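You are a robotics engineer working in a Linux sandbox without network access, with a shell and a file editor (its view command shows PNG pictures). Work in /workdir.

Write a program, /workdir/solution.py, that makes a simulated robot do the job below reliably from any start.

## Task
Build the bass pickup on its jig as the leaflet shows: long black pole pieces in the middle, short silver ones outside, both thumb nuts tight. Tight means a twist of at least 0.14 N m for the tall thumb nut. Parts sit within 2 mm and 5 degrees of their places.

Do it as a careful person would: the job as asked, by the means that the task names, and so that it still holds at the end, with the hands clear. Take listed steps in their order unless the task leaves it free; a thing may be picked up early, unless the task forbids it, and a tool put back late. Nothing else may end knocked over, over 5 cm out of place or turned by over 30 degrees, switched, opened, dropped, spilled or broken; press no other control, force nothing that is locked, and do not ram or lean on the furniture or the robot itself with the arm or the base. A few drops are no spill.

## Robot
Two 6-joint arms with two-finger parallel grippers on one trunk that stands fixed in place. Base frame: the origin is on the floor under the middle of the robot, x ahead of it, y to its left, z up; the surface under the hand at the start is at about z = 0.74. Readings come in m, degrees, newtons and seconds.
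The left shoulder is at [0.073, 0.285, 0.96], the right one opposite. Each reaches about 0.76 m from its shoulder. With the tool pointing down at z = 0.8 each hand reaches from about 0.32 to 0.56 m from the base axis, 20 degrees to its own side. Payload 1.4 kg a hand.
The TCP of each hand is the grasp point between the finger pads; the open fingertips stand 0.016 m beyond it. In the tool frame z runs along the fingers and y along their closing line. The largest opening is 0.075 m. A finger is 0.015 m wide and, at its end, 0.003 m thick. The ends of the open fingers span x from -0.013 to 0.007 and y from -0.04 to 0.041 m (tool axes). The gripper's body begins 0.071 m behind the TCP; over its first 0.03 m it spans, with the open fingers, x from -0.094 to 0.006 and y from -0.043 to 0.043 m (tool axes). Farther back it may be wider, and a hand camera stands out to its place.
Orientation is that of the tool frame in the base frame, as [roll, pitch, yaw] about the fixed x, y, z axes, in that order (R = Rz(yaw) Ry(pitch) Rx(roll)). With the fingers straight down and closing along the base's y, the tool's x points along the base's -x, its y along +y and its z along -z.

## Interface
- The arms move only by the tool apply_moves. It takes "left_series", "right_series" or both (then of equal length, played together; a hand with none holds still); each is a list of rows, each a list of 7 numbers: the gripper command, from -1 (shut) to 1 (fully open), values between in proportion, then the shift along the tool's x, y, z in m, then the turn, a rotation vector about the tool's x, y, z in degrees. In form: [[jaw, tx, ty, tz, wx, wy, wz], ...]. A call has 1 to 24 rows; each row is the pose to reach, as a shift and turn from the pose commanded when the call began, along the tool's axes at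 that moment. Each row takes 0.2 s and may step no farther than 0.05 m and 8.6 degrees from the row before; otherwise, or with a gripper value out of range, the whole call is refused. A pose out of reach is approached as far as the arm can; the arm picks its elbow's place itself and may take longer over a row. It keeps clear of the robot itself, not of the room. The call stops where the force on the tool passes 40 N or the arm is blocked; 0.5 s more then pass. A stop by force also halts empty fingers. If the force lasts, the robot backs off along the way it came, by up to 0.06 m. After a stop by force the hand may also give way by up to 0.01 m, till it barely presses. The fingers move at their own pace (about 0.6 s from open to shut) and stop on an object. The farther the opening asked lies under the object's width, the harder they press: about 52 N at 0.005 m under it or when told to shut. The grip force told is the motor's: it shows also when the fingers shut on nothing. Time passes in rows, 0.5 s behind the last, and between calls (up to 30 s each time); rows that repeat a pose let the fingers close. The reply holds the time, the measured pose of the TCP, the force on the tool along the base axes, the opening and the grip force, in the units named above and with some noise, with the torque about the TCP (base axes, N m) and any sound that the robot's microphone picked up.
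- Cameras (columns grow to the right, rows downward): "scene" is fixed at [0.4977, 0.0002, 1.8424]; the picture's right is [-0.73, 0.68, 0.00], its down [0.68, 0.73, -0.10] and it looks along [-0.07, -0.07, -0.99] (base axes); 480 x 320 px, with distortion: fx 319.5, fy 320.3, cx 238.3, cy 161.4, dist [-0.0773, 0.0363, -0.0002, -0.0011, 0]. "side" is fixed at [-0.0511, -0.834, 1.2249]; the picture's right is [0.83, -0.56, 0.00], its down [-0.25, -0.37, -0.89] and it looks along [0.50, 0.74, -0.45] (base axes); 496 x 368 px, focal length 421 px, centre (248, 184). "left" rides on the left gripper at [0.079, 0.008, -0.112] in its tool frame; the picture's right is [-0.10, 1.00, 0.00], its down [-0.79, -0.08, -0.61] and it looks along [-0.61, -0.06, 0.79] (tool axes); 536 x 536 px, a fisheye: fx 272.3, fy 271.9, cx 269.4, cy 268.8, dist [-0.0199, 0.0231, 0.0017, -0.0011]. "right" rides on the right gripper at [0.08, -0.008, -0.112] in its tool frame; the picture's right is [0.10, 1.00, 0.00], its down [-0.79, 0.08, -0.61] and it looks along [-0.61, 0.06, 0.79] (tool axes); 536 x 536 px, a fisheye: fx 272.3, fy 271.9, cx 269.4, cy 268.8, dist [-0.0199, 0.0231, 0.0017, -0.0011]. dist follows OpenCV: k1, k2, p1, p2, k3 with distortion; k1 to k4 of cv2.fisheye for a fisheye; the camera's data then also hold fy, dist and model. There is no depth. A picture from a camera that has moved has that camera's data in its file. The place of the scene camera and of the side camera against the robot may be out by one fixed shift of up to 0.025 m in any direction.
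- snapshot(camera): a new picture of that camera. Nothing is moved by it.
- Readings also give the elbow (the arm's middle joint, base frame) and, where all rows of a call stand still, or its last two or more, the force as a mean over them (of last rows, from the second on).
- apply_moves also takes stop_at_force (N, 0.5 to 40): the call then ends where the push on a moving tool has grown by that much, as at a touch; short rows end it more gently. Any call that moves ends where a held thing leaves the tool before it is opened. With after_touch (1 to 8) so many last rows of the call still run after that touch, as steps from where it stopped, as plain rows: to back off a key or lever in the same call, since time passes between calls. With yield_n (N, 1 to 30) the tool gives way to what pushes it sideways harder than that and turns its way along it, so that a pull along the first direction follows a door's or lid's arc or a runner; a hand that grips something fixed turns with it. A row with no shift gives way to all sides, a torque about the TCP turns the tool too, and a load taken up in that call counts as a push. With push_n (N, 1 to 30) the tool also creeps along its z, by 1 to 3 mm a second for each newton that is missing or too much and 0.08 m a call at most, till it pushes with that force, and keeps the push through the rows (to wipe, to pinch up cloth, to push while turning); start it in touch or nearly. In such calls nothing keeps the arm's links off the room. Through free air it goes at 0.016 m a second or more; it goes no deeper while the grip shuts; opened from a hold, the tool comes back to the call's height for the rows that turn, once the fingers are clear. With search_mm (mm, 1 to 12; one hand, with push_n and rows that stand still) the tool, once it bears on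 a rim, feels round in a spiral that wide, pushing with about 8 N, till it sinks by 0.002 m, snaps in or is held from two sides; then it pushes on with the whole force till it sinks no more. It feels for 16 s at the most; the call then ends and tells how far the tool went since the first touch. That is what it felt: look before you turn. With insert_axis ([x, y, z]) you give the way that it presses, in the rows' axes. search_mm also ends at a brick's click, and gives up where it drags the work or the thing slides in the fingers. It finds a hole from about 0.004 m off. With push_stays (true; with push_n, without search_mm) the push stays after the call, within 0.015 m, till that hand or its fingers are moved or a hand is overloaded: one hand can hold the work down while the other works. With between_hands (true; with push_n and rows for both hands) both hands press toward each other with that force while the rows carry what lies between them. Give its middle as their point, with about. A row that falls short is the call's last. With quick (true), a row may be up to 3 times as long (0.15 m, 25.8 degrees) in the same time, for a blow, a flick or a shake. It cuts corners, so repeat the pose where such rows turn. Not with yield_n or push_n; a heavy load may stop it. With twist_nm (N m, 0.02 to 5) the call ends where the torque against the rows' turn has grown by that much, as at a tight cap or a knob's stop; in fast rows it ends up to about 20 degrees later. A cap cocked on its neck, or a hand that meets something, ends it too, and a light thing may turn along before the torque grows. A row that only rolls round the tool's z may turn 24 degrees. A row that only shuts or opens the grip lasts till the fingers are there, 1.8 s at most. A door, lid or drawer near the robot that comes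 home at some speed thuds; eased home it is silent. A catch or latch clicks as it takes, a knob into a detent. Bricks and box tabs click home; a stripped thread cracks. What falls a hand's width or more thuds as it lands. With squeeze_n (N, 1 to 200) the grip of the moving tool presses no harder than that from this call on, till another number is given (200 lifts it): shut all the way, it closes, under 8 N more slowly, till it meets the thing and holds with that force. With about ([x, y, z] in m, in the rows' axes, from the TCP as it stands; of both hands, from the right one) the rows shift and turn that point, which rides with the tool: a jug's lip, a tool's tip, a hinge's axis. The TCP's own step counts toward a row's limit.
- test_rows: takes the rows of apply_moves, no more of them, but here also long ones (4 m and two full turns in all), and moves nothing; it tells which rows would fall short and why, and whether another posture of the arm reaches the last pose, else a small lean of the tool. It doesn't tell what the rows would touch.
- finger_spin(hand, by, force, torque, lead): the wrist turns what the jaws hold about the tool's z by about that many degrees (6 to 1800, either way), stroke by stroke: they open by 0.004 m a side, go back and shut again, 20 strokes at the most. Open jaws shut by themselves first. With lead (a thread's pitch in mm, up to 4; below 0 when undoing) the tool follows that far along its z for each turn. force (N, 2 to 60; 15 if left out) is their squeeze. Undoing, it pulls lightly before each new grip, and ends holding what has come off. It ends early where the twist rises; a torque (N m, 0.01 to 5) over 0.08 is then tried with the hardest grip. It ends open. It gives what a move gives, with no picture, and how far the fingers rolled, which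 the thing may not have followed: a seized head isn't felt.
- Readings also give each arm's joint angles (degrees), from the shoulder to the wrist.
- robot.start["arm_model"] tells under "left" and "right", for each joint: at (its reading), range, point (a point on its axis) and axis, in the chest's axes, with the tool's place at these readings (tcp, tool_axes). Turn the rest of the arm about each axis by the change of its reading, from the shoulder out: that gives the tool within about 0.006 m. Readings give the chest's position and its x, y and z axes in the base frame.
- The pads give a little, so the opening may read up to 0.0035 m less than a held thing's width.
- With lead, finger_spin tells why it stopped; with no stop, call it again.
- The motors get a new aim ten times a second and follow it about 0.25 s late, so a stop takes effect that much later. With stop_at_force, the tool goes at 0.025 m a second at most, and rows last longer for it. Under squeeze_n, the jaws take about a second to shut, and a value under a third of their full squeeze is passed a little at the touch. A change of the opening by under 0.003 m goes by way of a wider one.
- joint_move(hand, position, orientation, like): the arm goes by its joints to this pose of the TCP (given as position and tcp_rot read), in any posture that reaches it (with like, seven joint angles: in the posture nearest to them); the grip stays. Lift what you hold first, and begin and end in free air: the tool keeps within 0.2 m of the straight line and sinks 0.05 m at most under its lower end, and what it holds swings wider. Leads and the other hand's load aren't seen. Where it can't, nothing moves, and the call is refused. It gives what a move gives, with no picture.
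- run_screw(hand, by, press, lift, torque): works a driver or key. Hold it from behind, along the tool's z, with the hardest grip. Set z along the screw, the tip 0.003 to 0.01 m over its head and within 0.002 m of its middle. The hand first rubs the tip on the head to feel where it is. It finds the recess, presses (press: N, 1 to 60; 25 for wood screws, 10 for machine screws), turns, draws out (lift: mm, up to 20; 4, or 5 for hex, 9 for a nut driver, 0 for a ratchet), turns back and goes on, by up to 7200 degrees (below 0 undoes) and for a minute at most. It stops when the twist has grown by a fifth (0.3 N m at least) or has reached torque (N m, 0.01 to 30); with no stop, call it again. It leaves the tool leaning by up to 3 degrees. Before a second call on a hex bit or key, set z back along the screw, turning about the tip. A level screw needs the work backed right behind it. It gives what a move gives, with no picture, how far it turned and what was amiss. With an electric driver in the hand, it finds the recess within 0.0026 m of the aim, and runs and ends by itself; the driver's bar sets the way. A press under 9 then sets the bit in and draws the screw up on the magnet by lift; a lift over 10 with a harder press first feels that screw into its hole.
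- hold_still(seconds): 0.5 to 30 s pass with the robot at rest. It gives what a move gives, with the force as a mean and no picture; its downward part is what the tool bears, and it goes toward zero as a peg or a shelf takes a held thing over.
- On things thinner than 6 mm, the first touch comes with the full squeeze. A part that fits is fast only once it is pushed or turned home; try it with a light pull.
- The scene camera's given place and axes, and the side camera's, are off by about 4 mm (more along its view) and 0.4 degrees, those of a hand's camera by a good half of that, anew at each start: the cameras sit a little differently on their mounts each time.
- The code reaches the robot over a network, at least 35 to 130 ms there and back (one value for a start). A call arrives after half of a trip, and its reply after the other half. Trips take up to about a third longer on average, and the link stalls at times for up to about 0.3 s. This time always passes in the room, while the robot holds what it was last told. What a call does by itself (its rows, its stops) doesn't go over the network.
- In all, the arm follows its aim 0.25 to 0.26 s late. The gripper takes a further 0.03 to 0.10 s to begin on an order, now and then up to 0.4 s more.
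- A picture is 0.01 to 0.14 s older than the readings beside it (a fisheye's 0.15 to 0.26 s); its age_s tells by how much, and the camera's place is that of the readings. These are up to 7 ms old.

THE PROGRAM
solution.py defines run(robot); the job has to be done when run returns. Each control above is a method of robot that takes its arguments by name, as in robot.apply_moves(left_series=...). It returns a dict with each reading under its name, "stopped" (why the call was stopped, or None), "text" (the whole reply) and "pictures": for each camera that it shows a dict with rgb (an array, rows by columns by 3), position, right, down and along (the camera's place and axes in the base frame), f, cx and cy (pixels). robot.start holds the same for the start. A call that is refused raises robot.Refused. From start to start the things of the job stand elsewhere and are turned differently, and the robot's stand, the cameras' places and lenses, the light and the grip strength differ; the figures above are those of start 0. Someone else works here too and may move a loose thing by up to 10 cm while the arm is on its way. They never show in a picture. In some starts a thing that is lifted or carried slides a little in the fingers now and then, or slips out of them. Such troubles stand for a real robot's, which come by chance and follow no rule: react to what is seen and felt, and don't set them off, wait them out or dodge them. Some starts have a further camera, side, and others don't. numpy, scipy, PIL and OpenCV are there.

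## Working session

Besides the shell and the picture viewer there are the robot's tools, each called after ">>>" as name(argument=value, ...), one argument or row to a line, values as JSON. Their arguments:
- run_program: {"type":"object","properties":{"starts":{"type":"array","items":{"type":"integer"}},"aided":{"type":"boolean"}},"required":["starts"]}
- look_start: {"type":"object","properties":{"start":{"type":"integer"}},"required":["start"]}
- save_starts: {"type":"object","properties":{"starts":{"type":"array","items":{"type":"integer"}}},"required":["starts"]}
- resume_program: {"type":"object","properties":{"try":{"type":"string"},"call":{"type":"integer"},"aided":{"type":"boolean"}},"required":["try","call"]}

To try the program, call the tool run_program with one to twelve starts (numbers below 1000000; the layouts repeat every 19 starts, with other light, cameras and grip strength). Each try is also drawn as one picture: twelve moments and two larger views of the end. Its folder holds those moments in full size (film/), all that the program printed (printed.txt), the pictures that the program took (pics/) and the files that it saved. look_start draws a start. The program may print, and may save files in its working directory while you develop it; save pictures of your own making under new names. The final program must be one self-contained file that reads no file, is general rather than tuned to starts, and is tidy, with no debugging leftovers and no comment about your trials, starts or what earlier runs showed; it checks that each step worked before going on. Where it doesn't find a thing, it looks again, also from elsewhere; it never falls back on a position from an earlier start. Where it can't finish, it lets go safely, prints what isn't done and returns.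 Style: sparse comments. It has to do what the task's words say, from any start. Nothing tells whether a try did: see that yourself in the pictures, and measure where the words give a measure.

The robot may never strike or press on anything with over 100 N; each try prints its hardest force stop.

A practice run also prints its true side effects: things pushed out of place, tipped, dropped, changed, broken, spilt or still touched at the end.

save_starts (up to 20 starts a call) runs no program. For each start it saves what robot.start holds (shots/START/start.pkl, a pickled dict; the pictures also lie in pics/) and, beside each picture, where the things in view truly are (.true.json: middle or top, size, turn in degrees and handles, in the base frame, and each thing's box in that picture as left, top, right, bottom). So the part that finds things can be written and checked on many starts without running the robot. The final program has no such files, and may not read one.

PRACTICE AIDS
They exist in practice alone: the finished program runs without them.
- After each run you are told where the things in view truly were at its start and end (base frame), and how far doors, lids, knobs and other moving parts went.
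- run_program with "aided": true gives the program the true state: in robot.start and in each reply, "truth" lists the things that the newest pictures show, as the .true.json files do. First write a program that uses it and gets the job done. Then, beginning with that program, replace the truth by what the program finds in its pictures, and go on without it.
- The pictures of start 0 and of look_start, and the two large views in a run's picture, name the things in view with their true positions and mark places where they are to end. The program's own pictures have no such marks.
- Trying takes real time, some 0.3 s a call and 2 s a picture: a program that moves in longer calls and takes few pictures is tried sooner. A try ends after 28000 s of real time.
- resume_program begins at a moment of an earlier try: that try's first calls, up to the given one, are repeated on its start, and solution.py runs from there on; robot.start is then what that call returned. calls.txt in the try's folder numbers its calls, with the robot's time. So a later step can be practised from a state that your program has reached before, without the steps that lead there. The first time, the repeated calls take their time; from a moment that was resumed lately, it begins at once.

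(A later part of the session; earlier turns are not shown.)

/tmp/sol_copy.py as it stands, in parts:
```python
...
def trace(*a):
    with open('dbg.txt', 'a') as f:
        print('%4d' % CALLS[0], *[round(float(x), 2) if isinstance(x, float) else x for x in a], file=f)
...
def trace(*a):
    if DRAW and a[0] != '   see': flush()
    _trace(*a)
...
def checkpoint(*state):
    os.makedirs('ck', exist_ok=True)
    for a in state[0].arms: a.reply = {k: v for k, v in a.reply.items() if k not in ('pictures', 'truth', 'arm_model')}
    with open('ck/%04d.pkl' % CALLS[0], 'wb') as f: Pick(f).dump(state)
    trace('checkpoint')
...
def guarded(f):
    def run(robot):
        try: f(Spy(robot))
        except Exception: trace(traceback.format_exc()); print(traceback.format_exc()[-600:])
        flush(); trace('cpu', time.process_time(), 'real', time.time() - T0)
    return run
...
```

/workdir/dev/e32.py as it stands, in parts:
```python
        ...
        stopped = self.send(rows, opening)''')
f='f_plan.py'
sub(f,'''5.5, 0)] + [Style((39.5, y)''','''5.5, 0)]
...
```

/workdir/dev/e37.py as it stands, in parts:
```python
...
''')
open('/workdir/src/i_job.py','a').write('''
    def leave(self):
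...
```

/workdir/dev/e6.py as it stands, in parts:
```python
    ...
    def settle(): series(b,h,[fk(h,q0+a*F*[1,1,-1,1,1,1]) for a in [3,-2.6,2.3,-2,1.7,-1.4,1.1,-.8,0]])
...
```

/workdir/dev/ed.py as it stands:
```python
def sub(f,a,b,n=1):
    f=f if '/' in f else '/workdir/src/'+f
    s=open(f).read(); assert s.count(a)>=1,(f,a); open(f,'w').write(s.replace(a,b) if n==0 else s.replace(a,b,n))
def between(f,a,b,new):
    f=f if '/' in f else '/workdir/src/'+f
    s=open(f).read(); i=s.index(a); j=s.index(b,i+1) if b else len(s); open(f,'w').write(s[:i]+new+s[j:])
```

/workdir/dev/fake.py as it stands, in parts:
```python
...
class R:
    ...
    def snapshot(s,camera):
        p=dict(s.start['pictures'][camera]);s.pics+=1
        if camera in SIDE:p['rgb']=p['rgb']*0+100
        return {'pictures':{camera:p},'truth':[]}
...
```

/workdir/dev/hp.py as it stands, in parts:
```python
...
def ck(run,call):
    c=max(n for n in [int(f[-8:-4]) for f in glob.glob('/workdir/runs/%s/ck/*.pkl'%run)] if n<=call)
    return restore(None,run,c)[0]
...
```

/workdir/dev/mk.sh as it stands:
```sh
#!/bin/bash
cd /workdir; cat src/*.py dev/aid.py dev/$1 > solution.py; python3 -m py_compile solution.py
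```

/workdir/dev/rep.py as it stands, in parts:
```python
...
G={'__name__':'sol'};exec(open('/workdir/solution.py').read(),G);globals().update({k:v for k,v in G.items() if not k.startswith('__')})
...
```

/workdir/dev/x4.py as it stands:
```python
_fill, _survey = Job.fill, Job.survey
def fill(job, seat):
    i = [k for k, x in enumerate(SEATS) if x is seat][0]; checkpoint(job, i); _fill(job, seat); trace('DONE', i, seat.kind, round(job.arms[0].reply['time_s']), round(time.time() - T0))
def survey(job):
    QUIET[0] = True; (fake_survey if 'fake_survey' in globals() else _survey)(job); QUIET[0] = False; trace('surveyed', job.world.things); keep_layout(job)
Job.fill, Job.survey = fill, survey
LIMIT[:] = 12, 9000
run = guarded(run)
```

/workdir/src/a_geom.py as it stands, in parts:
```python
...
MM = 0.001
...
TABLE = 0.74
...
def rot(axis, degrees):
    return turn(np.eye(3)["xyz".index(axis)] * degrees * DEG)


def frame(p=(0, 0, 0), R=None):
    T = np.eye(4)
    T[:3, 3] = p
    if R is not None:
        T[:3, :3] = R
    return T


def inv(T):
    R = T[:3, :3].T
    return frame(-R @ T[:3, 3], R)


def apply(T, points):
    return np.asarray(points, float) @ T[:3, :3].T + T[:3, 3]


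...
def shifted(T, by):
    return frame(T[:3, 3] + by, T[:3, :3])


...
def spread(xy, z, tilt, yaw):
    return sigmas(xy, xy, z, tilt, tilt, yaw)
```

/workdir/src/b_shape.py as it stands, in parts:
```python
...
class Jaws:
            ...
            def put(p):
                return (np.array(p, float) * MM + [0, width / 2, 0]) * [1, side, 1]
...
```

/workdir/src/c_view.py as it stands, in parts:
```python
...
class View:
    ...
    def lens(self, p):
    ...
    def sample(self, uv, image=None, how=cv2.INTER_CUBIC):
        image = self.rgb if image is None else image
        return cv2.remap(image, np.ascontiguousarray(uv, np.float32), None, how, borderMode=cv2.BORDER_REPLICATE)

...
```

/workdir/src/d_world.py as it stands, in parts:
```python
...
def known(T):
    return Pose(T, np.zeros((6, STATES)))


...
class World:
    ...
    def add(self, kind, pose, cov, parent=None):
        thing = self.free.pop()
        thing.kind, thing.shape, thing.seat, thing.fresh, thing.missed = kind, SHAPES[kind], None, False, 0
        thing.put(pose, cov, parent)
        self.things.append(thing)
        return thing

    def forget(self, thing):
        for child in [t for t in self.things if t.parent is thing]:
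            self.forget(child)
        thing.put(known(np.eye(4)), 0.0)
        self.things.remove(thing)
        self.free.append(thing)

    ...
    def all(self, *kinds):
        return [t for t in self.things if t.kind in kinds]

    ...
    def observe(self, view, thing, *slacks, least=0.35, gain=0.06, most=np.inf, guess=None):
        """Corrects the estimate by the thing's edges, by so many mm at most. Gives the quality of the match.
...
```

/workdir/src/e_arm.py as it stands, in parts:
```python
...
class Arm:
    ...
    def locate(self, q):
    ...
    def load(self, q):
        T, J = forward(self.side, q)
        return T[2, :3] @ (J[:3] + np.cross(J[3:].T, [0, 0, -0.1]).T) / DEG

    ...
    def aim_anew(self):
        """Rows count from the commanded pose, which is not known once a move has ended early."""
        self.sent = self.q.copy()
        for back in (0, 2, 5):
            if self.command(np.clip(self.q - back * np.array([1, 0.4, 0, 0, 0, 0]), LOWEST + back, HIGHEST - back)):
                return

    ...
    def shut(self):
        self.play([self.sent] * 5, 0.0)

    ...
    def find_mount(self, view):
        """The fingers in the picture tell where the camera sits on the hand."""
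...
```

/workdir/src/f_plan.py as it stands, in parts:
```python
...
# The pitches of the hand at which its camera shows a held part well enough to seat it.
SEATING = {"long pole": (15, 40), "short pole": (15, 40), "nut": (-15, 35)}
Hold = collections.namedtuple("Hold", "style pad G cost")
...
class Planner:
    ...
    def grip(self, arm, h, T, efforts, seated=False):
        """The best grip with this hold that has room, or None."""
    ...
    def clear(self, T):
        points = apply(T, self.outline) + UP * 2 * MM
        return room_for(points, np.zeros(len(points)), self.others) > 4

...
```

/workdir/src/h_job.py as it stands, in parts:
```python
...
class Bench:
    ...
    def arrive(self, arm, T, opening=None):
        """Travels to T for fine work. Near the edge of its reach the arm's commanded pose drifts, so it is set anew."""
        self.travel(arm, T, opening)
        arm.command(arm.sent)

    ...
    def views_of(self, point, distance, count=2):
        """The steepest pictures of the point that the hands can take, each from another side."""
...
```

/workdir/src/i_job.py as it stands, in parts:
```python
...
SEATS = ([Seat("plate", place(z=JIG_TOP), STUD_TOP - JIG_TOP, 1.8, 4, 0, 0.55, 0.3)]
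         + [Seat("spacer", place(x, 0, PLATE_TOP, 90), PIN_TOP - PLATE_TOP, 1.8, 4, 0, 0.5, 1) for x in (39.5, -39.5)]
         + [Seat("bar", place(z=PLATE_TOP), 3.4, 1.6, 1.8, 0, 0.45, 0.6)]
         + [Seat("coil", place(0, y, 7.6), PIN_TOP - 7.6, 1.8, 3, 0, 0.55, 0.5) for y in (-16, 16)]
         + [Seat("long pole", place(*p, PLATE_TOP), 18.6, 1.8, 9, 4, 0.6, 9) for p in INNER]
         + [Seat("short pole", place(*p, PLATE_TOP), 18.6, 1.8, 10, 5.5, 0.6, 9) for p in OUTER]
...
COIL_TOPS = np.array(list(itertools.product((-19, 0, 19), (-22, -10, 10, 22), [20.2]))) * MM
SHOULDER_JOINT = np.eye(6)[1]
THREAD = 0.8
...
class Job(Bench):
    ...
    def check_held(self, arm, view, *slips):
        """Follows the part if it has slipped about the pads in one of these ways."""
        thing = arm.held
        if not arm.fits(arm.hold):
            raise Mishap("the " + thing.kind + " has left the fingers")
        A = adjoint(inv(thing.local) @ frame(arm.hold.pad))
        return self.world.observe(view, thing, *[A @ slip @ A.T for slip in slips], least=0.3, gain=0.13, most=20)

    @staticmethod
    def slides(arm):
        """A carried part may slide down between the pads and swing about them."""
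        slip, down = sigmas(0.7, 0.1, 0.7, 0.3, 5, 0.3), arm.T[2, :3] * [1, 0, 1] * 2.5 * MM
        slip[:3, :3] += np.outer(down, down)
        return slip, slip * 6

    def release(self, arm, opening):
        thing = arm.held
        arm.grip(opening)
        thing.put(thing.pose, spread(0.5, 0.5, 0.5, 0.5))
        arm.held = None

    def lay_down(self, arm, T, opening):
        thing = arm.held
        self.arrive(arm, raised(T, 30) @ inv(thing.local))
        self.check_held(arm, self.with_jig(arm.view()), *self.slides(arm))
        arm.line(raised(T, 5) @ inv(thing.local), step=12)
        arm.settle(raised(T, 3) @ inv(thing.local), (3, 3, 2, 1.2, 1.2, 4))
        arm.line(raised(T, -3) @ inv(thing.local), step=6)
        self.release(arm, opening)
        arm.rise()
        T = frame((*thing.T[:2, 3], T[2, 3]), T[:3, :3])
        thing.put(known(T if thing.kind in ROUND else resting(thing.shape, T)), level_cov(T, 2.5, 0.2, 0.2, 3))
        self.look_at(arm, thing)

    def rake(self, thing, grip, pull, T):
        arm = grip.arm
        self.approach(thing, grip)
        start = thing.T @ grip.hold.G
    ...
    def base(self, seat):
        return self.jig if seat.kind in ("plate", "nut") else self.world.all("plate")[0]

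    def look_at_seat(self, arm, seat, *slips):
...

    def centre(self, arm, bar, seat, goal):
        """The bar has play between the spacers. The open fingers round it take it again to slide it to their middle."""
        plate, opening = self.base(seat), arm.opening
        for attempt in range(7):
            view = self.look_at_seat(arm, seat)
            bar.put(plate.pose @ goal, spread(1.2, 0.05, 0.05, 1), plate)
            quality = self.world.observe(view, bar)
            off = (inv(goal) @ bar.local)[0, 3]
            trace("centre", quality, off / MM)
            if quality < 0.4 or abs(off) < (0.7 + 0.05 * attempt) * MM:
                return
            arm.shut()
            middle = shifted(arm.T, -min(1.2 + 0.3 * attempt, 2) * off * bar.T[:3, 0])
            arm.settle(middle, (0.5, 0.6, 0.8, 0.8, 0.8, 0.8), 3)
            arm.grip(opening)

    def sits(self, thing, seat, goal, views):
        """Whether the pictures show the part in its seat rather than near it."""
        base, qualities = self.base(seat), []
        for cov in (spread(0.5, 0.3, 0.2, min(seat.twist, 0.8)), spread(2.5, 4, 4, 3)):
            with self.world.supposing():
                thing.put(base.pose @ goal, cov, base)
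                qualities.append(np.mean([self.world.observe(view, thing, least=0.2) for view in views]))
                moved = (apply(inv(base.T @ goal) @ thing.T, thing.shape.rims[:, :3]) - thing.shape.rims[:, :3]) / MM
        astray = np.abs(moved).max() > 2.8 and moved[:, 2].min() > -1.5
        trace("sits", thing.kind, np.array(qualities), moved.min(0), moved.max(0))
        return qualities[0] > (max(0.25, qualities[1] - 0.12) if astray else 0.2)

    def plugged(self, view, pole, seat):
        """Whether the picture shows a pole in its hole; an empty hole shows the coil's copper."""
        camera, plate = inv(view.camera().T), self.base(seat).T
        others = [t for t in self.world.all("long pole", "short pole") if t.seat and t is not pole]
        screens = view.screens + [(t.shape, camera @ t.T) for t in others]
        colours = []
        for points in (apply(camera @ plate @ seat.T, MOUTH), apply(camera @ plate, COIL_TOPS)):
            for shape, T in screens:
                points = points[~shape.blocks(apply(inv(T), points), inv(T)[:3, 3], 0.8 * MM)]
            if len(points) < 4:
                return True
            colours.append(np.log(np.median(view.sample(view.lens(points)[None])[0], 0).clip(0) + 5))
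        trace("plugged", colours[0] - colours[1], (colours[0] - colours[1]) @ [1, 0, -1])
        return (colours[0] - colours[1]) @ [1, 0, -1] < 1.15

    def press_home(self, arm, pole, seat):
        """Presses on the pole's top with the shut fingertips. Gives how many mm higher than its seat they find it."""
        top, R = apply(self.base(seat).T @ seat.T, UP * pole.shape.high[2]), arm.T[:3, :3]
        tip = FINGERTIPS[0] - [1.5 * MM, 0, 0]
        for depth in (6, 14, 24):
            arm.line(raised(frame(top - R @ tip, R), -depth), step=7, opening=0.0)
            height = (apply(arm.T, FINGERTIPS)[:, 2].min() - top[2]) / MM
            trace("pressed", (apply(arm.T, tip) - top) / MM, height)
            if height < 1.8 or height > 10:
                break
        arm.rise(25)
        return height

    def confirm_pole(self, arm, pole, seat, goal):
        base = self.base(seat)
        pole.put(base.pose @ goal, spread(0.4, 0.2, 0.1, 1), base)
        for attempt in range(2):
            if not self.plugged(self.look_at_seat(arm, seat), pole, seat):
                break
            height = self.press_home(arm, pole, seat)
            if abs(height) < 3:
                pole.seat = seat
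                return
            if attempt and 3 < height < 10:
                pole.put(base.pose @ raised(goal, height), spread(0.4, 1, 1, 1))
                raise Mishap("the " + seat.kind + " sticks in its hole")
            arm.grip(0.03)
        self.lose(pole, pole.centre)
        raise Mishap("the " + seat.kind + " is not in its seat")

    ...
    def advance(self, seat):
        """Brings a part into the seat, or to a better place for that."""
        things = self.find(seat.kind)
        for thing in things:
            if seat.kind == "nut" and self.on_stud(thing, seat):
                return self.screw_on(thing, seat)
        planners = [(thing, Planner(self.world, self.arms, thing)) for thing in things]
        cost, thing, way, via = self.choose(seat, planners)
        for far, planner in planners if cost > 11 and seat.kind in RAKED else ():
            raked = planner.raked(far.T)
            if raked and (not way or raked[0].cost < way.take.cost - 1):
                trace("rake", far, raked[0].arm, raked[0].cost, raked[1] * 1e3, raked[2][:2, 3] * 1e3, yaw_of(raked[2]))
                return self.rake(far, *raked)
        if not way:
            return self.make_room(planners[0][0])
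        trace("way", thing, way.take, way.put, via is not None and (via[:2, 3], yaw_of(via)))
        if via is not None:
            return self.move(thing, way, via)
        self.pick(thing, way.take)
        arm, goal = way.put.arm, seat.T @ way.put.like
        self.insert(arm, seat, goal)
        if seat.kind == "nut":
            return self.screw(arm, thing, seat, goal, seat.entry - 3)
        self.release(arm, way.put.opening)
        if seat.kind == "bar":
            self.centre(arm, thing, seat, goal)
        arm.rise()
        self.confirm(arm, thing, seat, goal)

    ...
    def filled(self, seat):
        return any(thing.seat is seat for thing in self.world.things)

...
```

```bash
cd /workdir/dev; cat ed.py; cat > /tmp/e.py <<'E'
from ed import *
sub('f_plan.py','SEATING = {"long pole"','SEATING = {"bar": (-15, 55), "long pole"')
s=open('/workdir/src/i_job.py').read()
a=s.index('    def centre(self, arm, bar, seat, goal):');b=s.index('    def sits(self')
s=s[:a]+'''    @staticmethod
    def gap(view, T):
        """How many mm wide the dark gap is between the spacer and the near end of the bar whose seat is at T."""
        colours = np.median(view.sample(view.lens(apply(inv(view.camera().T) @ T, ACROSS_GAP))), 0)
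        shares = colours @ np.linalg.pinv([colours[:5].mean(0), colours[-8:].mean(0)])
        return 0.3 + 0.25 * (1 - shares.sum(1)).sum()

    def centre(self, arm, seat, goal):
        """The bar has play between the spacers. The open fingers round it take it again to slide it to their middle."""
        opening = arm.opening
        for attempt in range(6):
            view = self.look_at_seat(arm, seat)
            T = self.base(seat).T @ goal
            off = self.gap(view, T) - BAR_PLAY
            trace("centre", off)
            if not 0.35 + 0.04 * attempt < abs(off) < 2.2:
                return
            arm.shut()
            arm.settle(shifted(arm.T, -(off + 0.7 * np.sign(off)) * MM * T[:3, 0]), (0.5, 0.6, 0.8, 0.8, 0.8, 0.8), 3)
            arm.grip(opening)

'''+s[b:]
s=s.replace('self.centre(arm, thing, seat, goal)','self.centre(arm, seat, goal)')
s=s.replace('SHOULDER_JOINT = np.eye','''ACROSS_GAP = np.array([[(x, y, 6) for x in np.arange(-39, -28.9, 0.25)] for y in (-8, -6.5, -5, 5, 6.5, 8)]) * MM
BAR_PLAY = 1.1
SHOULDER_JOINT = np.eye''')
open('/workdir/src/i_job.py','w').write(s)
E
PYTHONPATH=. python3 /tmp/e.py
cat > x9.py <<'E'
def main(robot):
    pics = {n: robot.snapshot(camera=n)['pictures'][n] for n in ('left', 'right')}
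    robot.start = dict(robot.start, pictures=pics)
    job = Job(robot)
    for arm in job.arms: arm.find_mount(arm.view(pics[arm.name])); trace(arm, arm.mounted, arm.T[:3, 3])
    arm = min(job.arms, key=lambda a: a.T[2, 3]); above = arm.T
    T = frame((0.45, 0.02, TABLE), rot('z', 90)); w = job.world
    job.jig = w.add('jig', known(T), spread(1, 0.3, 0.05, 0.3))
    for seat in SEATS[:10]:
        b = job.base(seat); t = w.add(seat.kind, b.pose @ seat.T, spread(0.4, 0.2, 0.1, 0.5), b); t.seat = seat
    def values(view):
        for seat in SEATS[6:14]:
            pole = ([t for t in w.things if t.seat is seat] + [None])[0]
            trace(seat.kind, job.plugged(view, pole, seat))
    view = job.look_at_seat(arm, SEATS[9]); values(view); checkpoint(job, 0)
    for a in job.arms: a.aim_anew()
    for view in job.views_of(t.centre, 0.17, 3): trace('steep'); values(view)
    checkpoint(job, 0)
    job.arrive(arm, above); values(job.look_at_seat(arm, SEATS[9])); checkpoint(job, 0)
    trace('seated', job.press_home(arm, t, SEATS[9]))
    for k in (13, 10):
        short = w.add('short pole', job.base(SEATS[k]).pose @ SEATS[k].T, spread(0.4, 0.2, 0.1, 0.5))
        job.arrive(arm, shifted(above, short.centre - t.centre), opening=0.03); job.look_at_seat(arm, SEATS[k])
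        trace('empty', job.press_home(arm, short, SEATS[k])); w.forget(short)
LIMIT[:] = 10, 3000
run = guarded(main)
E
./mk.sh x9.py; sed -n 335,341p ../runs/029_start205/calls.txt
```

```text
def sub(f,a,b,n=1):
    f=f if '/' in f else '/workdir/src/'+f
    s=open(f).read(); assert s.count(a)>=1,(f,a); open(f,'w').write(s.replace(a,b) if n==0 else s.replace(a,b,n))
def between(f,a,b,new):
    f=f if '/' in f else '/workdir/src/'+f
    s=open(f).read(); i=s.index(a); j=s.index(b,i+1) if b else len(s); open(f,'w').write(s[:i]+new+s[j:])
335 465.4 s apply_moves
336 465.5 s snapshot
337 467.3 s apply_moves
338 468.8 s apply_moves
339 468.9 s snapshot
340 472.4 s apply_moves
341 472.4 s snapshot
```

>>> resume_program(
  try="029_start205",
  call=338,
)

```text
start 205: the program ran to its end; ended at 499 s after 26 calls; force stops 0; side effects: none; picture: runs/031_start205/film.png
truly, at the start (base frame, m): pickup base plate middle [0.569, 0.419, 0.749], turned -125.0 degrees; ferrite bar middle [0.311, 0.045, 0.743], turned 129.0 degrees; maple spacer middle [0.492, 0.238, 0.757], turned 20.0 degrees; pickup coil middle [0.382, 0.21, 0.746], turned 33.0 degrees; maple spacer middle [0.514, 0.177, 0.757], turned 20.0 degrees; pickup coil middle [0.424, 0.391, 0.746], turned 124.0 degrees; short pole piece middle [0.33, -0.041, 0.757], turned -112.0 degrees; long pole piece middle [0.318, -0.069, 0.759], turned -112.0 degrees; long pole piece middle [0.295, -0.124, 0.759], turned -112.0 degrees; short pole piece middle [0.307, -0.097, 0.757], turned -112.0 degrees; short pole piece middle [0.35, -0.082, 0.757], turned -112.0 degrees; long pole piece middle [0.361, -0.054, 0.759], turned -112.0 degrees; long pole piece middle [0.338, -0.11, 0.759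], turned -112.0 degrees; short pole piece middle [0.306, -0.165, 0.745], turned -20.0 degrees; pickup shell middle [0.585, -0.098, 0.751], turned -146.0 degrees; tall thumb nut middle [0.474, -0.314, 0.754], turned 66.0 degrees
truly, at the end (base frame, m): pickup base plate middle [0.45, 0.02, 0.769], turned 90.0 degrees; ferrite bar middle [0.444, 0.02, 0.769], turned 89.0 degrees; maple spacer middle [0.451, 0.059, 0.765], turned 90.0 degrees; pickup coil middle [0.466, 0.02, 0.774], turned -90.0 degrees; maple spacer middle [0.45, -0.02, 0.765], turned 90.0 degrees; pickup coil middle [0.434, 0.02, 0.778], turned 90.0 degrees; short pole piece middle [0.327, -0.04, 0.757], turned -112.0 degrees; long pole piece middle [0.433, 0.011, 0.785], turned -90.0 degrees; long pole piece middle [0.466, 0.029, 0.776], turned -78.0 degrees; short pole piece middle [0.304, -0.095, 0.757], turned -112.0 degrees; short pole piece middle [0.347, -0.08, 0.757], turned -112.0 degrees; long pole piece middle [0.466, 0.01, 0.776], turned -60.0 degrees; long pole piece middle [0.4, -0.063, 0.745], turned 157.0 degrees; short pole piece middle [0.306, -0.165, 0.745], turned -20.0 degrees; pickup shell middle [0.585, -0.098, 0.751], turned -146.0 degrees; tall thumb nut middle [0.474, -0.314, 0.754], turned 66.0 degrees
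```

```bash
cd /workdir; cut -c1-150 runs/031_start205/dbg.txt | grep -v "pole True\|pole False"; ls runs/031_start205/pics | tail -20; python3 - <<'E'
import cv2,glob,numpy as np
f=sorted(glob.glob('/workdir/runs/031_start205/pics/*.png'))[-8:]
ims=[cv2.resize(cv2.imread(x)[130:330,170:370],None,fx=2,fy=2,interpolation=cv2.INTER_CUBIC) for x in f]
cv2.imwrite('/workdir/v/b.png',np.vstack([np.hstack(ims[:4]),np.hstack(ims[4:])]))
E
```

```text
   2 left True [0.43 0.03 0.83]
   2 right True [ 0.2  -0.51  0.95]
   3    see 3 l jig:0.63(9.8,3.1) plate:0.56(1.0,0.2) coil:0.57(1.3,0.2) coil:0.29(1.2,0.2)
   3 plugged [-1.54 -1.84 -2.39] 0.85
   3 plugged [-0.32 -0.39 -0.49] 0.17
   3 plugged [-1.85 -2.18 -2.58] 0.73
   3 plugged [0.28 0.26 0.24] 0.03
   3 plugged [-0.35 -1.05 -2.  ] 1.66
   3 plugged [-0.79 -1.04 -1.3 ] 0.51
   3 plugged [-0.43 -1.19 -2.48] 2.05
   3 plugged [ 0.01 -0.19 -0.3 ] 0.31
   3 checkpoint
   9    see 7 l jig:0.72(2.5,0.1)
  11    see 9 l jig:0.64(0.3,0.2)
  11    see 11 l jig:0.73(1.6,0.4)
  11 steep
  11 plugged [-0.28 -0.31 -0.26] -0.02
  11 plugged [-0.32 -0.52 -0.95] 0.63
  11 plugged [-0.25 -0.26 -0.2 ] -0.05
  11 plugged [ 0.57  0.35 -0.24] 0.81
  11 plugged [ 0.41  0.05 -0.78] 1.19
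  11 plugged [-0.3  -0.45 -0.75] 0.45
  11 plugged [0.98 0.8  0.13] 0.86
  11 plugged [0.97 0.99 0.66] 0.3
  11 steep
  11 plugged [-1.52 -1.87 -2.28] 0.76
  11 plugged [-0.73 -0.94 -1.57] 0.83
  11 plugged [-1.54 -1.8  -2.22] 0.68
  11 plugged [-0.19 -0.75 -1.36] 1.17
  11 plugged [-0.25 -0.99 -2.31] 2.06
  11 plugged [0.61 0.6  0.66] -0.05
  11 plugged [-0.19 -0.87 -2.08] 1.89
  11 plugged [-0.46 -0.83 -1.62] 1.16
  11 steep
  11 plugged [-1.36 -1.63 -1.82] 0.46
  11 plugged [-0.95 -1.08 -1.19] 0.24
  11 plugged [-1.32 -1.62 -1.8 ] 0.48
  11 plugged [-0.08 -0.23 -0.24] 0.17
  11 plugged [ 0.4  -0.37 -1.71] 2.11
  11 plugged [ 0.21 -0.08 -0.51] 0.72
  11 plugged [ 0.45 -0.33 -1.69] 2.14
  11 plugged [-0.17 -0.41 -0.47] 0.3
  11 checkpoint
  14    see 14 l jig:0.43(1.2,0.2) plate:0.58(0.2,0.0) coil:0.59(0.2,0.0) coil:0.29(1.3,0.1)
  14 plugged [-1.59 -1.87 -2.35] 0.76
  14 plugged [-0.37 -0.45 -0.57] 0.21
  14 plugged [-1.62 -1.93 -2.26] 0.64
  14 plugged [0.25 0.2  0.17] 0.08
  14 plugged [-0.36 -1.12 -2.06] 1.7
  14 plugged [-0.52 -0.69 -0.89] 0.37
  14 plugged [-0.29 -1.06 -2.47] 2.18
  14 plugged [ 0.04 -0.21 -0.37] 0.41
  14 checkpoint
  15 pressed [-1.85 -0.05 -5.17] -5.68
  16 seated -5.68
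  20    see 19 l jig:0.54(0.5,0.1) plate:0.61(0.2,0.0) coil:0.57(0.2,0.1) coil:0.32(1.3,0.1)
  20 pressed [-5.43  0.58 -0.86] -1.36
  21 empty -1.36
  25    see 24 l jig:0.63(0.8,0.2) plate:0.30(0.4,0.1) coil:0.58(0.6,0.1) coil:0.33(1.6,0.2)
  25 pressed [-1.65 -0.68 -5.1 ] -5.64
  26 empty -5.64
  26 cpu 2.05 real 705.04
376_left.json
376_left.png
377_right.json
377_right.png
378_left.json
378_left.png
382_left.json
382_left.png
384_left.json
384_left.png
386_left.json
386_left.png
390_left.json
390_left.png
395_left.json
395_left.png
400_left.json
400_left.png
```

View /workdir/v/b.png

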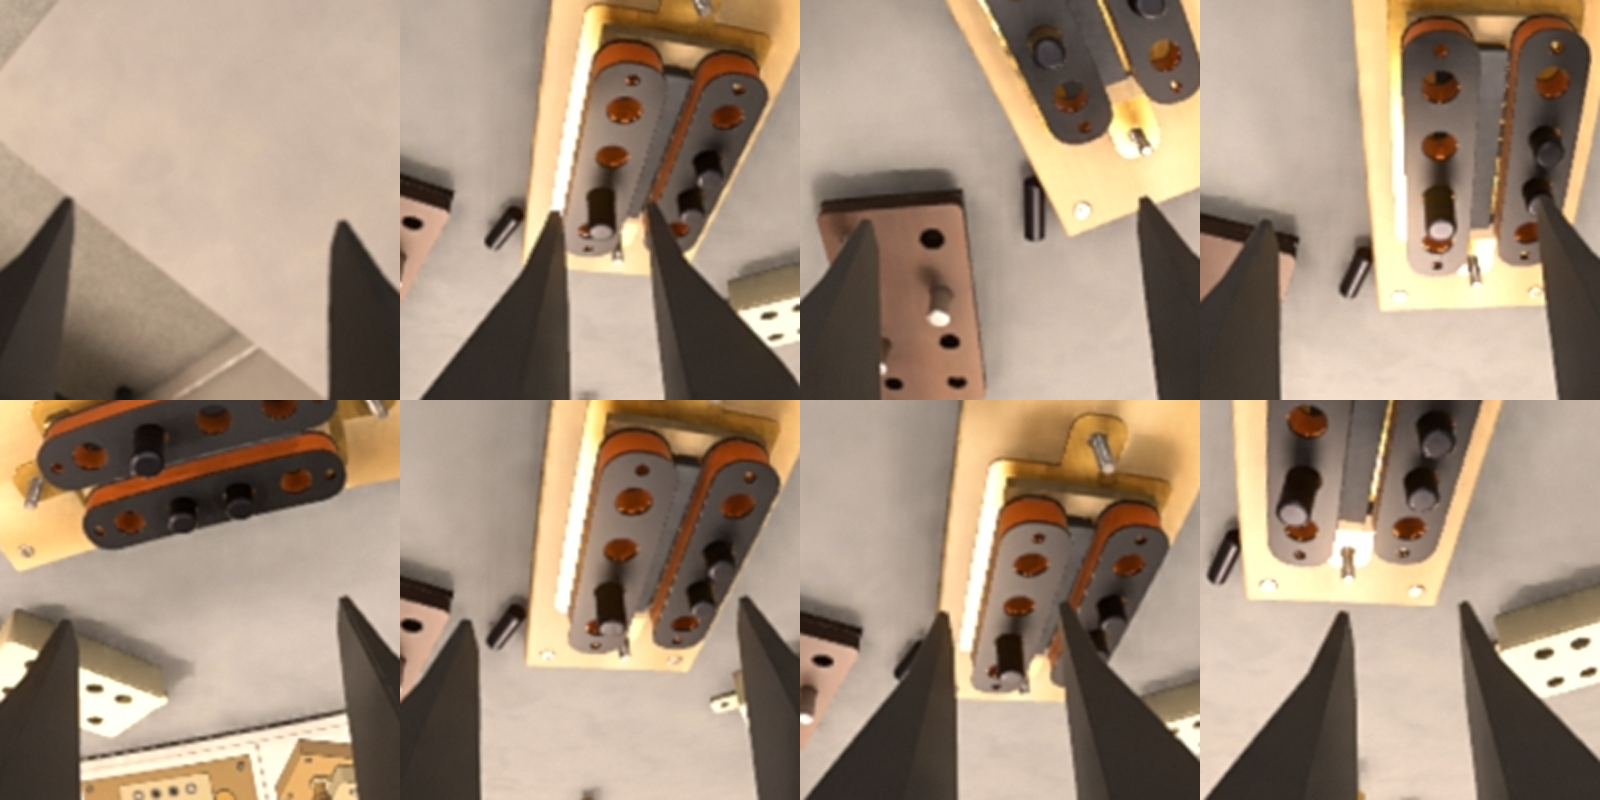

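```bash
cd /workdir; python3 - <<'E'
import glob,numpy as np
R={'long':[], 'short':[], 'other':[]}
for f in glob.glob('runs/02[3-8]_start*/dbg.txt'):
    L=open(f).read().split('\n')
    for i,l in enumerate(L):
        if ' plugged ' in l:
            c=np.array(l.split('[')[1].split(']')[0].split(),float)
            nxt=[m for m in L[i:] if 'DONE' in m or 'MISHAP' in m][:1] or ['?']
            k='other' if 'DONE' not in nxt[0] else 'long' if 'long' in nxt[0] else 'short'
            R[k].append(c)
            if k=='other': print(f,l,nxt[0])
for k in('long','short'):
    c=np.array(R[k]);d=np.exp(c[:,0])-np.exp(c[:,2]);r=c[:,0]-c[:,2]
    print(k,len(c),'diff',np.sort(d)[-8:].round(2),'ratio',np.sort(r)[-6:].round(2))
    for a in(.15,.3): print('  soft',a,np.sort(np.log((np.exp(c[:,0])+a)/(np.exp(c[:,2])+a)))[-6:].round(2))
c=np.array([[-.35,-2],[-.43,-2.48],[.41,-.78],[.98,.13],[-.25,-2.31],[-.19,-2.08],[.4,-1.71],[-1.54,-2.39],[-1.85,-2.58]])
for a in(.15,.3): print(np.log((np.exp(c[:,0])+a)/(np.exp(c[:,1])+a)).round(2))
E
ls dev/pl.py; head -40 dev/pl.py
```

```text
long 98 diff [0.18 0.18 0.2  0.2  0.2  0.21 0.21 0.22] ratio [0.6  0.6  0.61 0.64 0.65 0.65]
  soft 0.15 [0.4  0.4  0.41 0.41 0.42 0.43]
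  soft 0.3 [0.3  0.31 0.31 0.31 0.32 0.32]
short 92 diff [0.72 0.73 0.76 0.79 0.81 0.85 0.91 1.05] ratio [0.39 0.39 0.41 0.43 0.43 0.45]
  soft 0.15 [0.35 0.36 0.38 0.39 0.4  0.4 ]
  soft 0.3 [0.33 0.34 0.36 0.36 0.36 0.38]
[1.1  1.23 1.   0.78 1.32 1.27 1.6  0.41 0.31]
[0.84 0.91 0.87 0.72 0.99 0.98 1.32 0.27 0.2 ]
dev/pl.py
import pickle,os,sys,numpy as np
os.makedirs('/tmp/fake_start0',exist_ok=True);os.chdir('/tmp/fake_start0')
G={'__name__':'sol'};exec(open('/workdir/solution.py').read(),G);globals().update({k:v for k,v in G.items() if not k.startswith('__')})
class R:
    def __init__(s,n): s.start=pickle.load(open(f'/workdir/shots/{n%19}/start.pkl','rb'))
def load(s):
    job=Job(R(s))
    for kind,T in pickle.load(open('/workdir/dev/lay/%d.pkl'%(s%19),'rb')): job.world.add(kind,known(T),spread(.1,.1,.1,.1))
    job.jig=job.world.all('jig')[0];return job
```

```bash
cd /workdir/dev; cat > pg.py <<'E'
from hp import *
out=[];cur=[]
G['trace']=lambda *a:cur.append(a[1]) if a[0]=='plugged' else None
for s in (115,117,119,121,122,123,124,127,128,129,130,132):
    run='027_start%d'%s;L=open('/workdir/runs/%s/dbg.txt'%run).read().split('\n')
    M=[l.split() for l in open('/workdir/runs/%s/moves.txt'%run)]
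    st=pickle.load(open('/workdir/shots/%d/start.pkl'%s,'rb'));row=[]
    for i,l in enumerate(L):
        if ' plugged ' not in l: continue
        c=int(l.split()[0]);name=L[i-1].split()[3]
        done=[int(m.split()[0]) for m in L[i:] if 'DONE' in m][0]
        job=ck(run,done);arm=[a for a in job.arms if a.name[0]==name][0]
        arm.locate(np.array([m for m in M if float(m[0])>c][0][3:9],float));arm.width=.02
        job.world.P[arm.at.start+np.arange(6),arm.at.start+np.arange(6)]+=0.1**2
        pic=dict(st['pictures'][arm.name]);pic['rgb']=cv2.imdecode(pickle.load(open('/workdir/runs/%s/ov/%04d.pkl'%(run,c),'rb'))[1],1)
        v=arm.view(pic)
        for t in job.world.all('jig','plate','coil'): job.world.observe(v,t)
        for seat in SEATS[6:14]:
            if not job.filled(seat):
                cur.clear();job.plugged(v,None,seat);row+=cur
    c=np.array(row);soft=np.log((np.exp(c[:,0])+.3)/(np.exp(c[:,2])+.3));s2=np.log((np.exp(c[:,0])+.15)/(np.exp(c[:,2])+.15))
    print(s,len(c),np.sort(c[:,0]-c[:,2])[:4].round(2),np.sort(s2)[:4].round(2),np.sort(soft)[:4].round(2),np.sort(c[:,0])[:3].round(2))
E
./mk.sh x4.py; time python3 pg.py
```

```text
115 26 [1.43 1.66 1.77 1.78] [1.2  1.3  1.36 1.42] [1.04 1.08 1.12 1.16] [0.19 0.2  0.25]
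117 28 [1.34 1.43 1.45 1.47] [1.11 1.17 1.18 1.21] [0.95 0.99 0.99 1.02] [0.24 0.3  0.32]
119 27 [1.63 1.64 1.66 1.72] [1.31 1.32 1.35 1.36] [1.08 1.08 1.08 1.09] [0.01 0.03 0.08]
121 26 [1.47 1.63 1.63 1.71] [1.2  1.29 1.34 1.35] [1.02 1.07 1.1  1.12] [0.21 0.26 0.28]
122 28 [0.98 1.   1.16 1.28] [0.83 0.84 0.97 1.01] [0.71 0.73 0.83 0.84] [0.1  0.19 0.2 ]
123 28 [0.98 1.32 1.57 1.57] [0.79 1.03 1.2  1.26] [0.66 0.85 0.99 1.03] [0.05 0.08 0.13]Traceback (most recent call last):
  File "/workdir/dev/pg.py", line 11, in <module>
    done=[int(m.split()[0]) for m in L[i:] if 'DONE' in m][0]
          ~~~^^^^^^^^^^^^^^
ValueError: invalid literal for int() with base 10: 'i'

real	0m7.747s
user	0m12.341s
sys	0m0.434s
```

```bash
cd /workdir/dev; sed -i "s/if 'DONE' in m\]\[0\]/if ' DONE ' in m][:1]\n        if not done: continue\n        done=done[0]/; s/(115,117,119,121,122,123,124/(124/" pg.py; python3 pg.py
```

```text
124 26 [1.47 1.49 1.54 1.67] [1.15 1.18 1.27 1.33] [0.96 0.99 1.09 1.12] [0.2  0.26 0.27]
127 27 [1.25 1.32 1.35 1.38] [1.04 1.09 1.11 1.13] [0.9  0.91 0.93 0.94] [-0.03  0.02  0.07]
128 28 [1.64 1.66 1.67 1.85] [1.3  1.32 1.35 1.43] [1.08 1.11 1.14 1.15] [0.07 0.15 0.16]
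129 28 [1.56 1.56 1.6  1.61] [1.26 1.28 1.32 1.38] [1.06 1.09 1.12 1.13] [0.12 0.22 0.23]
130 28 [1.49 1.57 1.66 1.67] [1.27 1.31 1.31 1.34] [1.09 1.11 1.12 1.14] [0.31 0.31 0.32]
132 26 [1.02 1.21 1.74 1.81] [0.87 1.03 1.35 1.37] [0.77 0.9  1.08 1.14] [0.09 0.2  0.21]
```

```bash
cd /workdir/dev; cat > /tmp/e.py <<'E'
from ed import *
between('i_job.py','            colours.append(np.log(np.median(view.sample','    def press_home','''            colours.append(np.median(view.sample(view.lens(points)[None])[0], 0).clip(0) + 5)
        red, _, blue = colours[0] / colours[1] + 0.3
        trace("plugged", np.log(colours[0] / colours[1]), float(red / blue))
        return red < 1.85 * blue

''')
sub('i_job.py','''            if not self.plugged(self.look_at_seat(arm, seat), pole, seat):
                break
''','''            if not self.plugged(self.look_at_seat(arm, seat), pole, seat):
                if not all(self.plugged(view, pole, seat) for view in self.views_of(pole.centre, 0.17)):
                    break
                self.arrive(arm, above, opening=0.03)
                self.look_at_seat(arm, seat)
''')
sub('i_job.py','''        base = self.base(seat)
        pole.put(base.pose @ goal, spread(0.4, 0.2, 0.1, 1), base)''','''        base, above = self.base(seat), arm.T
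        pole.put(base.pose @ goal, spread(0.4, 0.2, 0.1, 1), base)''')
E
PYTHONPATH=. python3 /tmp/e.py; ./mk.sh x4.py; head -30 fake.py; (timeout 500 python3 fake.py 3 2>&1 | tail -5)
```

```text
# offline smoke test with a perfect robot that sees nothing
import pickle,os,sys,numpy as np
s=int(sys.argv[1]);os.makedirs(f'/tmp/fake_start{s}',exist_ok=True);os.chdir(f'/tmp/fake_start{s}');os.system('rm -rf dbg.txt ck ov')
G={'__name__':'sol'};exec(open('/workdir/solution.py').read(),G);globals().update({k:v for k,v in G.items() if not k.startswith('__')})
class R:
    class Refused(Exception):pass
    def __init__(s,n):
        s.start=pickle.load(open(f'/workdir/shots/{n%19}/start.pkl','rb'));s.T={h:read_pose(s.start,h) for h in SIDE};s.w={h:.075 for h in SIDE};s.t=0;s.winds=0;s.pics=0;s.calls=0;s.q={h:inverse(SIDE[h],s.T[h]) for h in SIDE};s.c=dict(s.q)
    def apply_moves(s,**k):
        stopped=None;s.calls+=1
        for h in SIDE:
            rows=k.get(h+'_series')
            if not rows:continue
            assert len(rows)<=24;prev=np.eye(4)
            for r in rows:
                T=twist(np.r_[r[1:4],np.array(r[4:])*DEG]);d=untwist(inv(prev)@T);prev=T
                s.follow(h,s.T[h]@T,2)
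                assert k.get('quick') or norm(d[:3])<=.05 and norm(d[3:])<=8.6*DEG,(d,rows)
            s.follow(h,s.T[h]@T,6);s.T[h]=s.T[h]@T;w=.0375*(1+rows[-1][0]);s.w[h]=max(w,s.hold[h]);s.t+=.2*len(rows)+.6
            if 'twist_nm' in k:
                s.winds+=1
                if s.winds>18: stopped='twist';s.T[h]=forward(SIDE[h],s.q[h])[0];s.c[h]=s.q[h]
        r={'stopped':stopped,'text':'time_s: 1','time_s':s.t}
        for h in SIDE:
            M=forward(SIDE[h],s.q[h])[0];r[h+'_position']=M[:3,3];r[h+'_tcp_rot']=Rotation.from_matrix(M[:3,:3]).as_euler('xyz',degrees=True);r[h+'_gripper_width']=s.w[h]
            r[h+'_joint angles']=np.insert(s.q[h],2,0);r[h+'_force']=[0,0,0];r[h+'_moment']=[0,0,.35*(s.winds>18)]
        return r
    def follow(s,h,T,n):
        g=inverse(SIDE[h],T)
        for _ in range(n): s.c[h]=s.c[h]+(g-s.c[h])*.6;s.q[h]=np.clip(s.q[h],s.c[h]-FRICTION*.85,s.c[h]+FRICTION*.85)
the pickup is built and both nuts are tight
3 time 1528 calls 837 pics 307
```

```bash
cd /workdir/dev; sed -n 30,60p fake.py | cut -c1-220; sed -e 's/^        out.append.*/        print(s,c,round(job.gap(v,plate.T@goal)-BAR_PLAY,2),end="; ")/' -e '/^pickle.dump/d' gp.py > /tmp/gp3.py; PYTHONPATH=. python3 /tmp/gp3.py; echo; sed -i 's/(124,127,128,129,130,132)/(124,)/' pg.py; python3 pg.py
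```

```text
        for _ in range(n): s.c[h]=s.c[h]+(g-s.c[h])*.6;s.q[h]=np.clip(s.q[h],s.c[h]-FRICTION*.85,s.c[h]+FRICTION*.85)
    def joint_move(s,hand,position,orientation,like):
        s.T[hand]=frame(position,Rotation.from_euler("xyz",orientation,degrees=True).as_matrix());return s.apply_moves()
    def snapshot(s,camera):
        p=dict(s.start['pictures'][camera]);s.pics+=1
        if camera in SIDE:p['rgb']=p['rgb']*0+100
        return {'pictures':{camera:p},'truth':[]}
def survey(job):
    for kind,T in pickle.load(open('/workdir/dev/lay/%d.pkl'%(s%19),'rb')): job.world.add(kind,known(T),spread(.1,.1,.1,.1))
    job.jig=job.world.all('jig')[0]
    for arm in job.arms[::-1]: job.park(arm)
    for arm in job.arms:
        for yaw, distance in ((25, 0.36), (60, 0.33), (0, 0.33)): job.view_from(arm, (0.47, -0.05 * arm.side), yaw * arm.side, 0, distance)
        for spot, yaw, pitch, distance in TOUR:
            job.view_from(arm, np.array(spot) * [1, -arm.side] if spot else job.jig.centre, -yaw * arm.side, pitch, distance)
Job.survey=survey;World.observe=lambda *a,**k:0.7
_pick=Job.pick
def pick(job,thing,grip): r.hold[grip.arm.name]=grip.hold.style.width*MM;r.winds=0;_pick(job,thing,grip)
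Job.pick=pick;_ph=Job.press_home;Job.press_home=lambda *a:0*_ph(*a)
r=R(s);r.hold={h:0 for h in SIDE};G['run'](r);print(s,'time',round(r.t),'calls',r.calls,'pics',r.pics)

124 26 [1.47 1.49 1.54 1.67] [1.15 1.18 1.27 1.33] [0.96 0.99 1.09 1.12] [0.2  0.26 0.27]Traceback (most recent call last):
  File "/tmp/gp3.py", line 1, in <module>
    from hp import *
  File "/workdir/dev/hp.py", line 2, in <module>
    from rep import *
  File "/workdir/dev/rep.py", line 3, in <module>
    G={'__name__':'sol'};exec(open('/workdir/solution.py').read(),G);globals().update({k:v for k,v in G.items() if not k.startswith('__')})
                         ~~~~^^^^^^^^^^^^^^^^^^^^^^^^^^^^^^^^^^^^^^^
  File "<string>", line 6, in <module>
ModuleNotFoundError: No module named 'cv2'
```

```bash
cd /workdir/dev; cp /tmp/gp3.py gp3.py; python3 gp3.py; echo; sed 's/^r=R(s);/_pl=Job.plugged;NP=[0]\ndef pl(*a):\n    NP[0]+=1;return _pl(*a) and NP[0]%3!=1\nJob.plugged=pl\nr=R(s);/' fake.py > fake2.py; python3 fake2.py 7 2>&1 | tail -4
```

```text
115 149 0.38; 115 161 1.73; 115 163 1.73; 117 196 -0.73; 117 204 1.03; 117 206 1.35; 119 168 -0.77; 119 182 0.95; 119 189 1.32; 121 160 -0.6; 121 172 -0.21; 121 174 -0.21; 122 177 0.25; 122 192 1.17; 122 194 0.99; 123 195 -0.16; 123 199 -0.02; 123 201 -0.04; 124 183 -0.35; 124 187 0.82; 124 189 0.89; 127 222 0.85; 127 228 0.39; 127 230 0.29; 128 163 0.2; 128 179 1.91; 128 181 1.58; 129 178 -0.55; 129 190 -0.01; 129 192 0.2; 130 173 -0.67; 130 185 0.0; 130 187 0.19; 132 168 -0.1; 132 173 -0.19; 132 175 -0.03; 
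the pickup is built and both nuts are tight
7 time 1356 calls 709 pics 292
```

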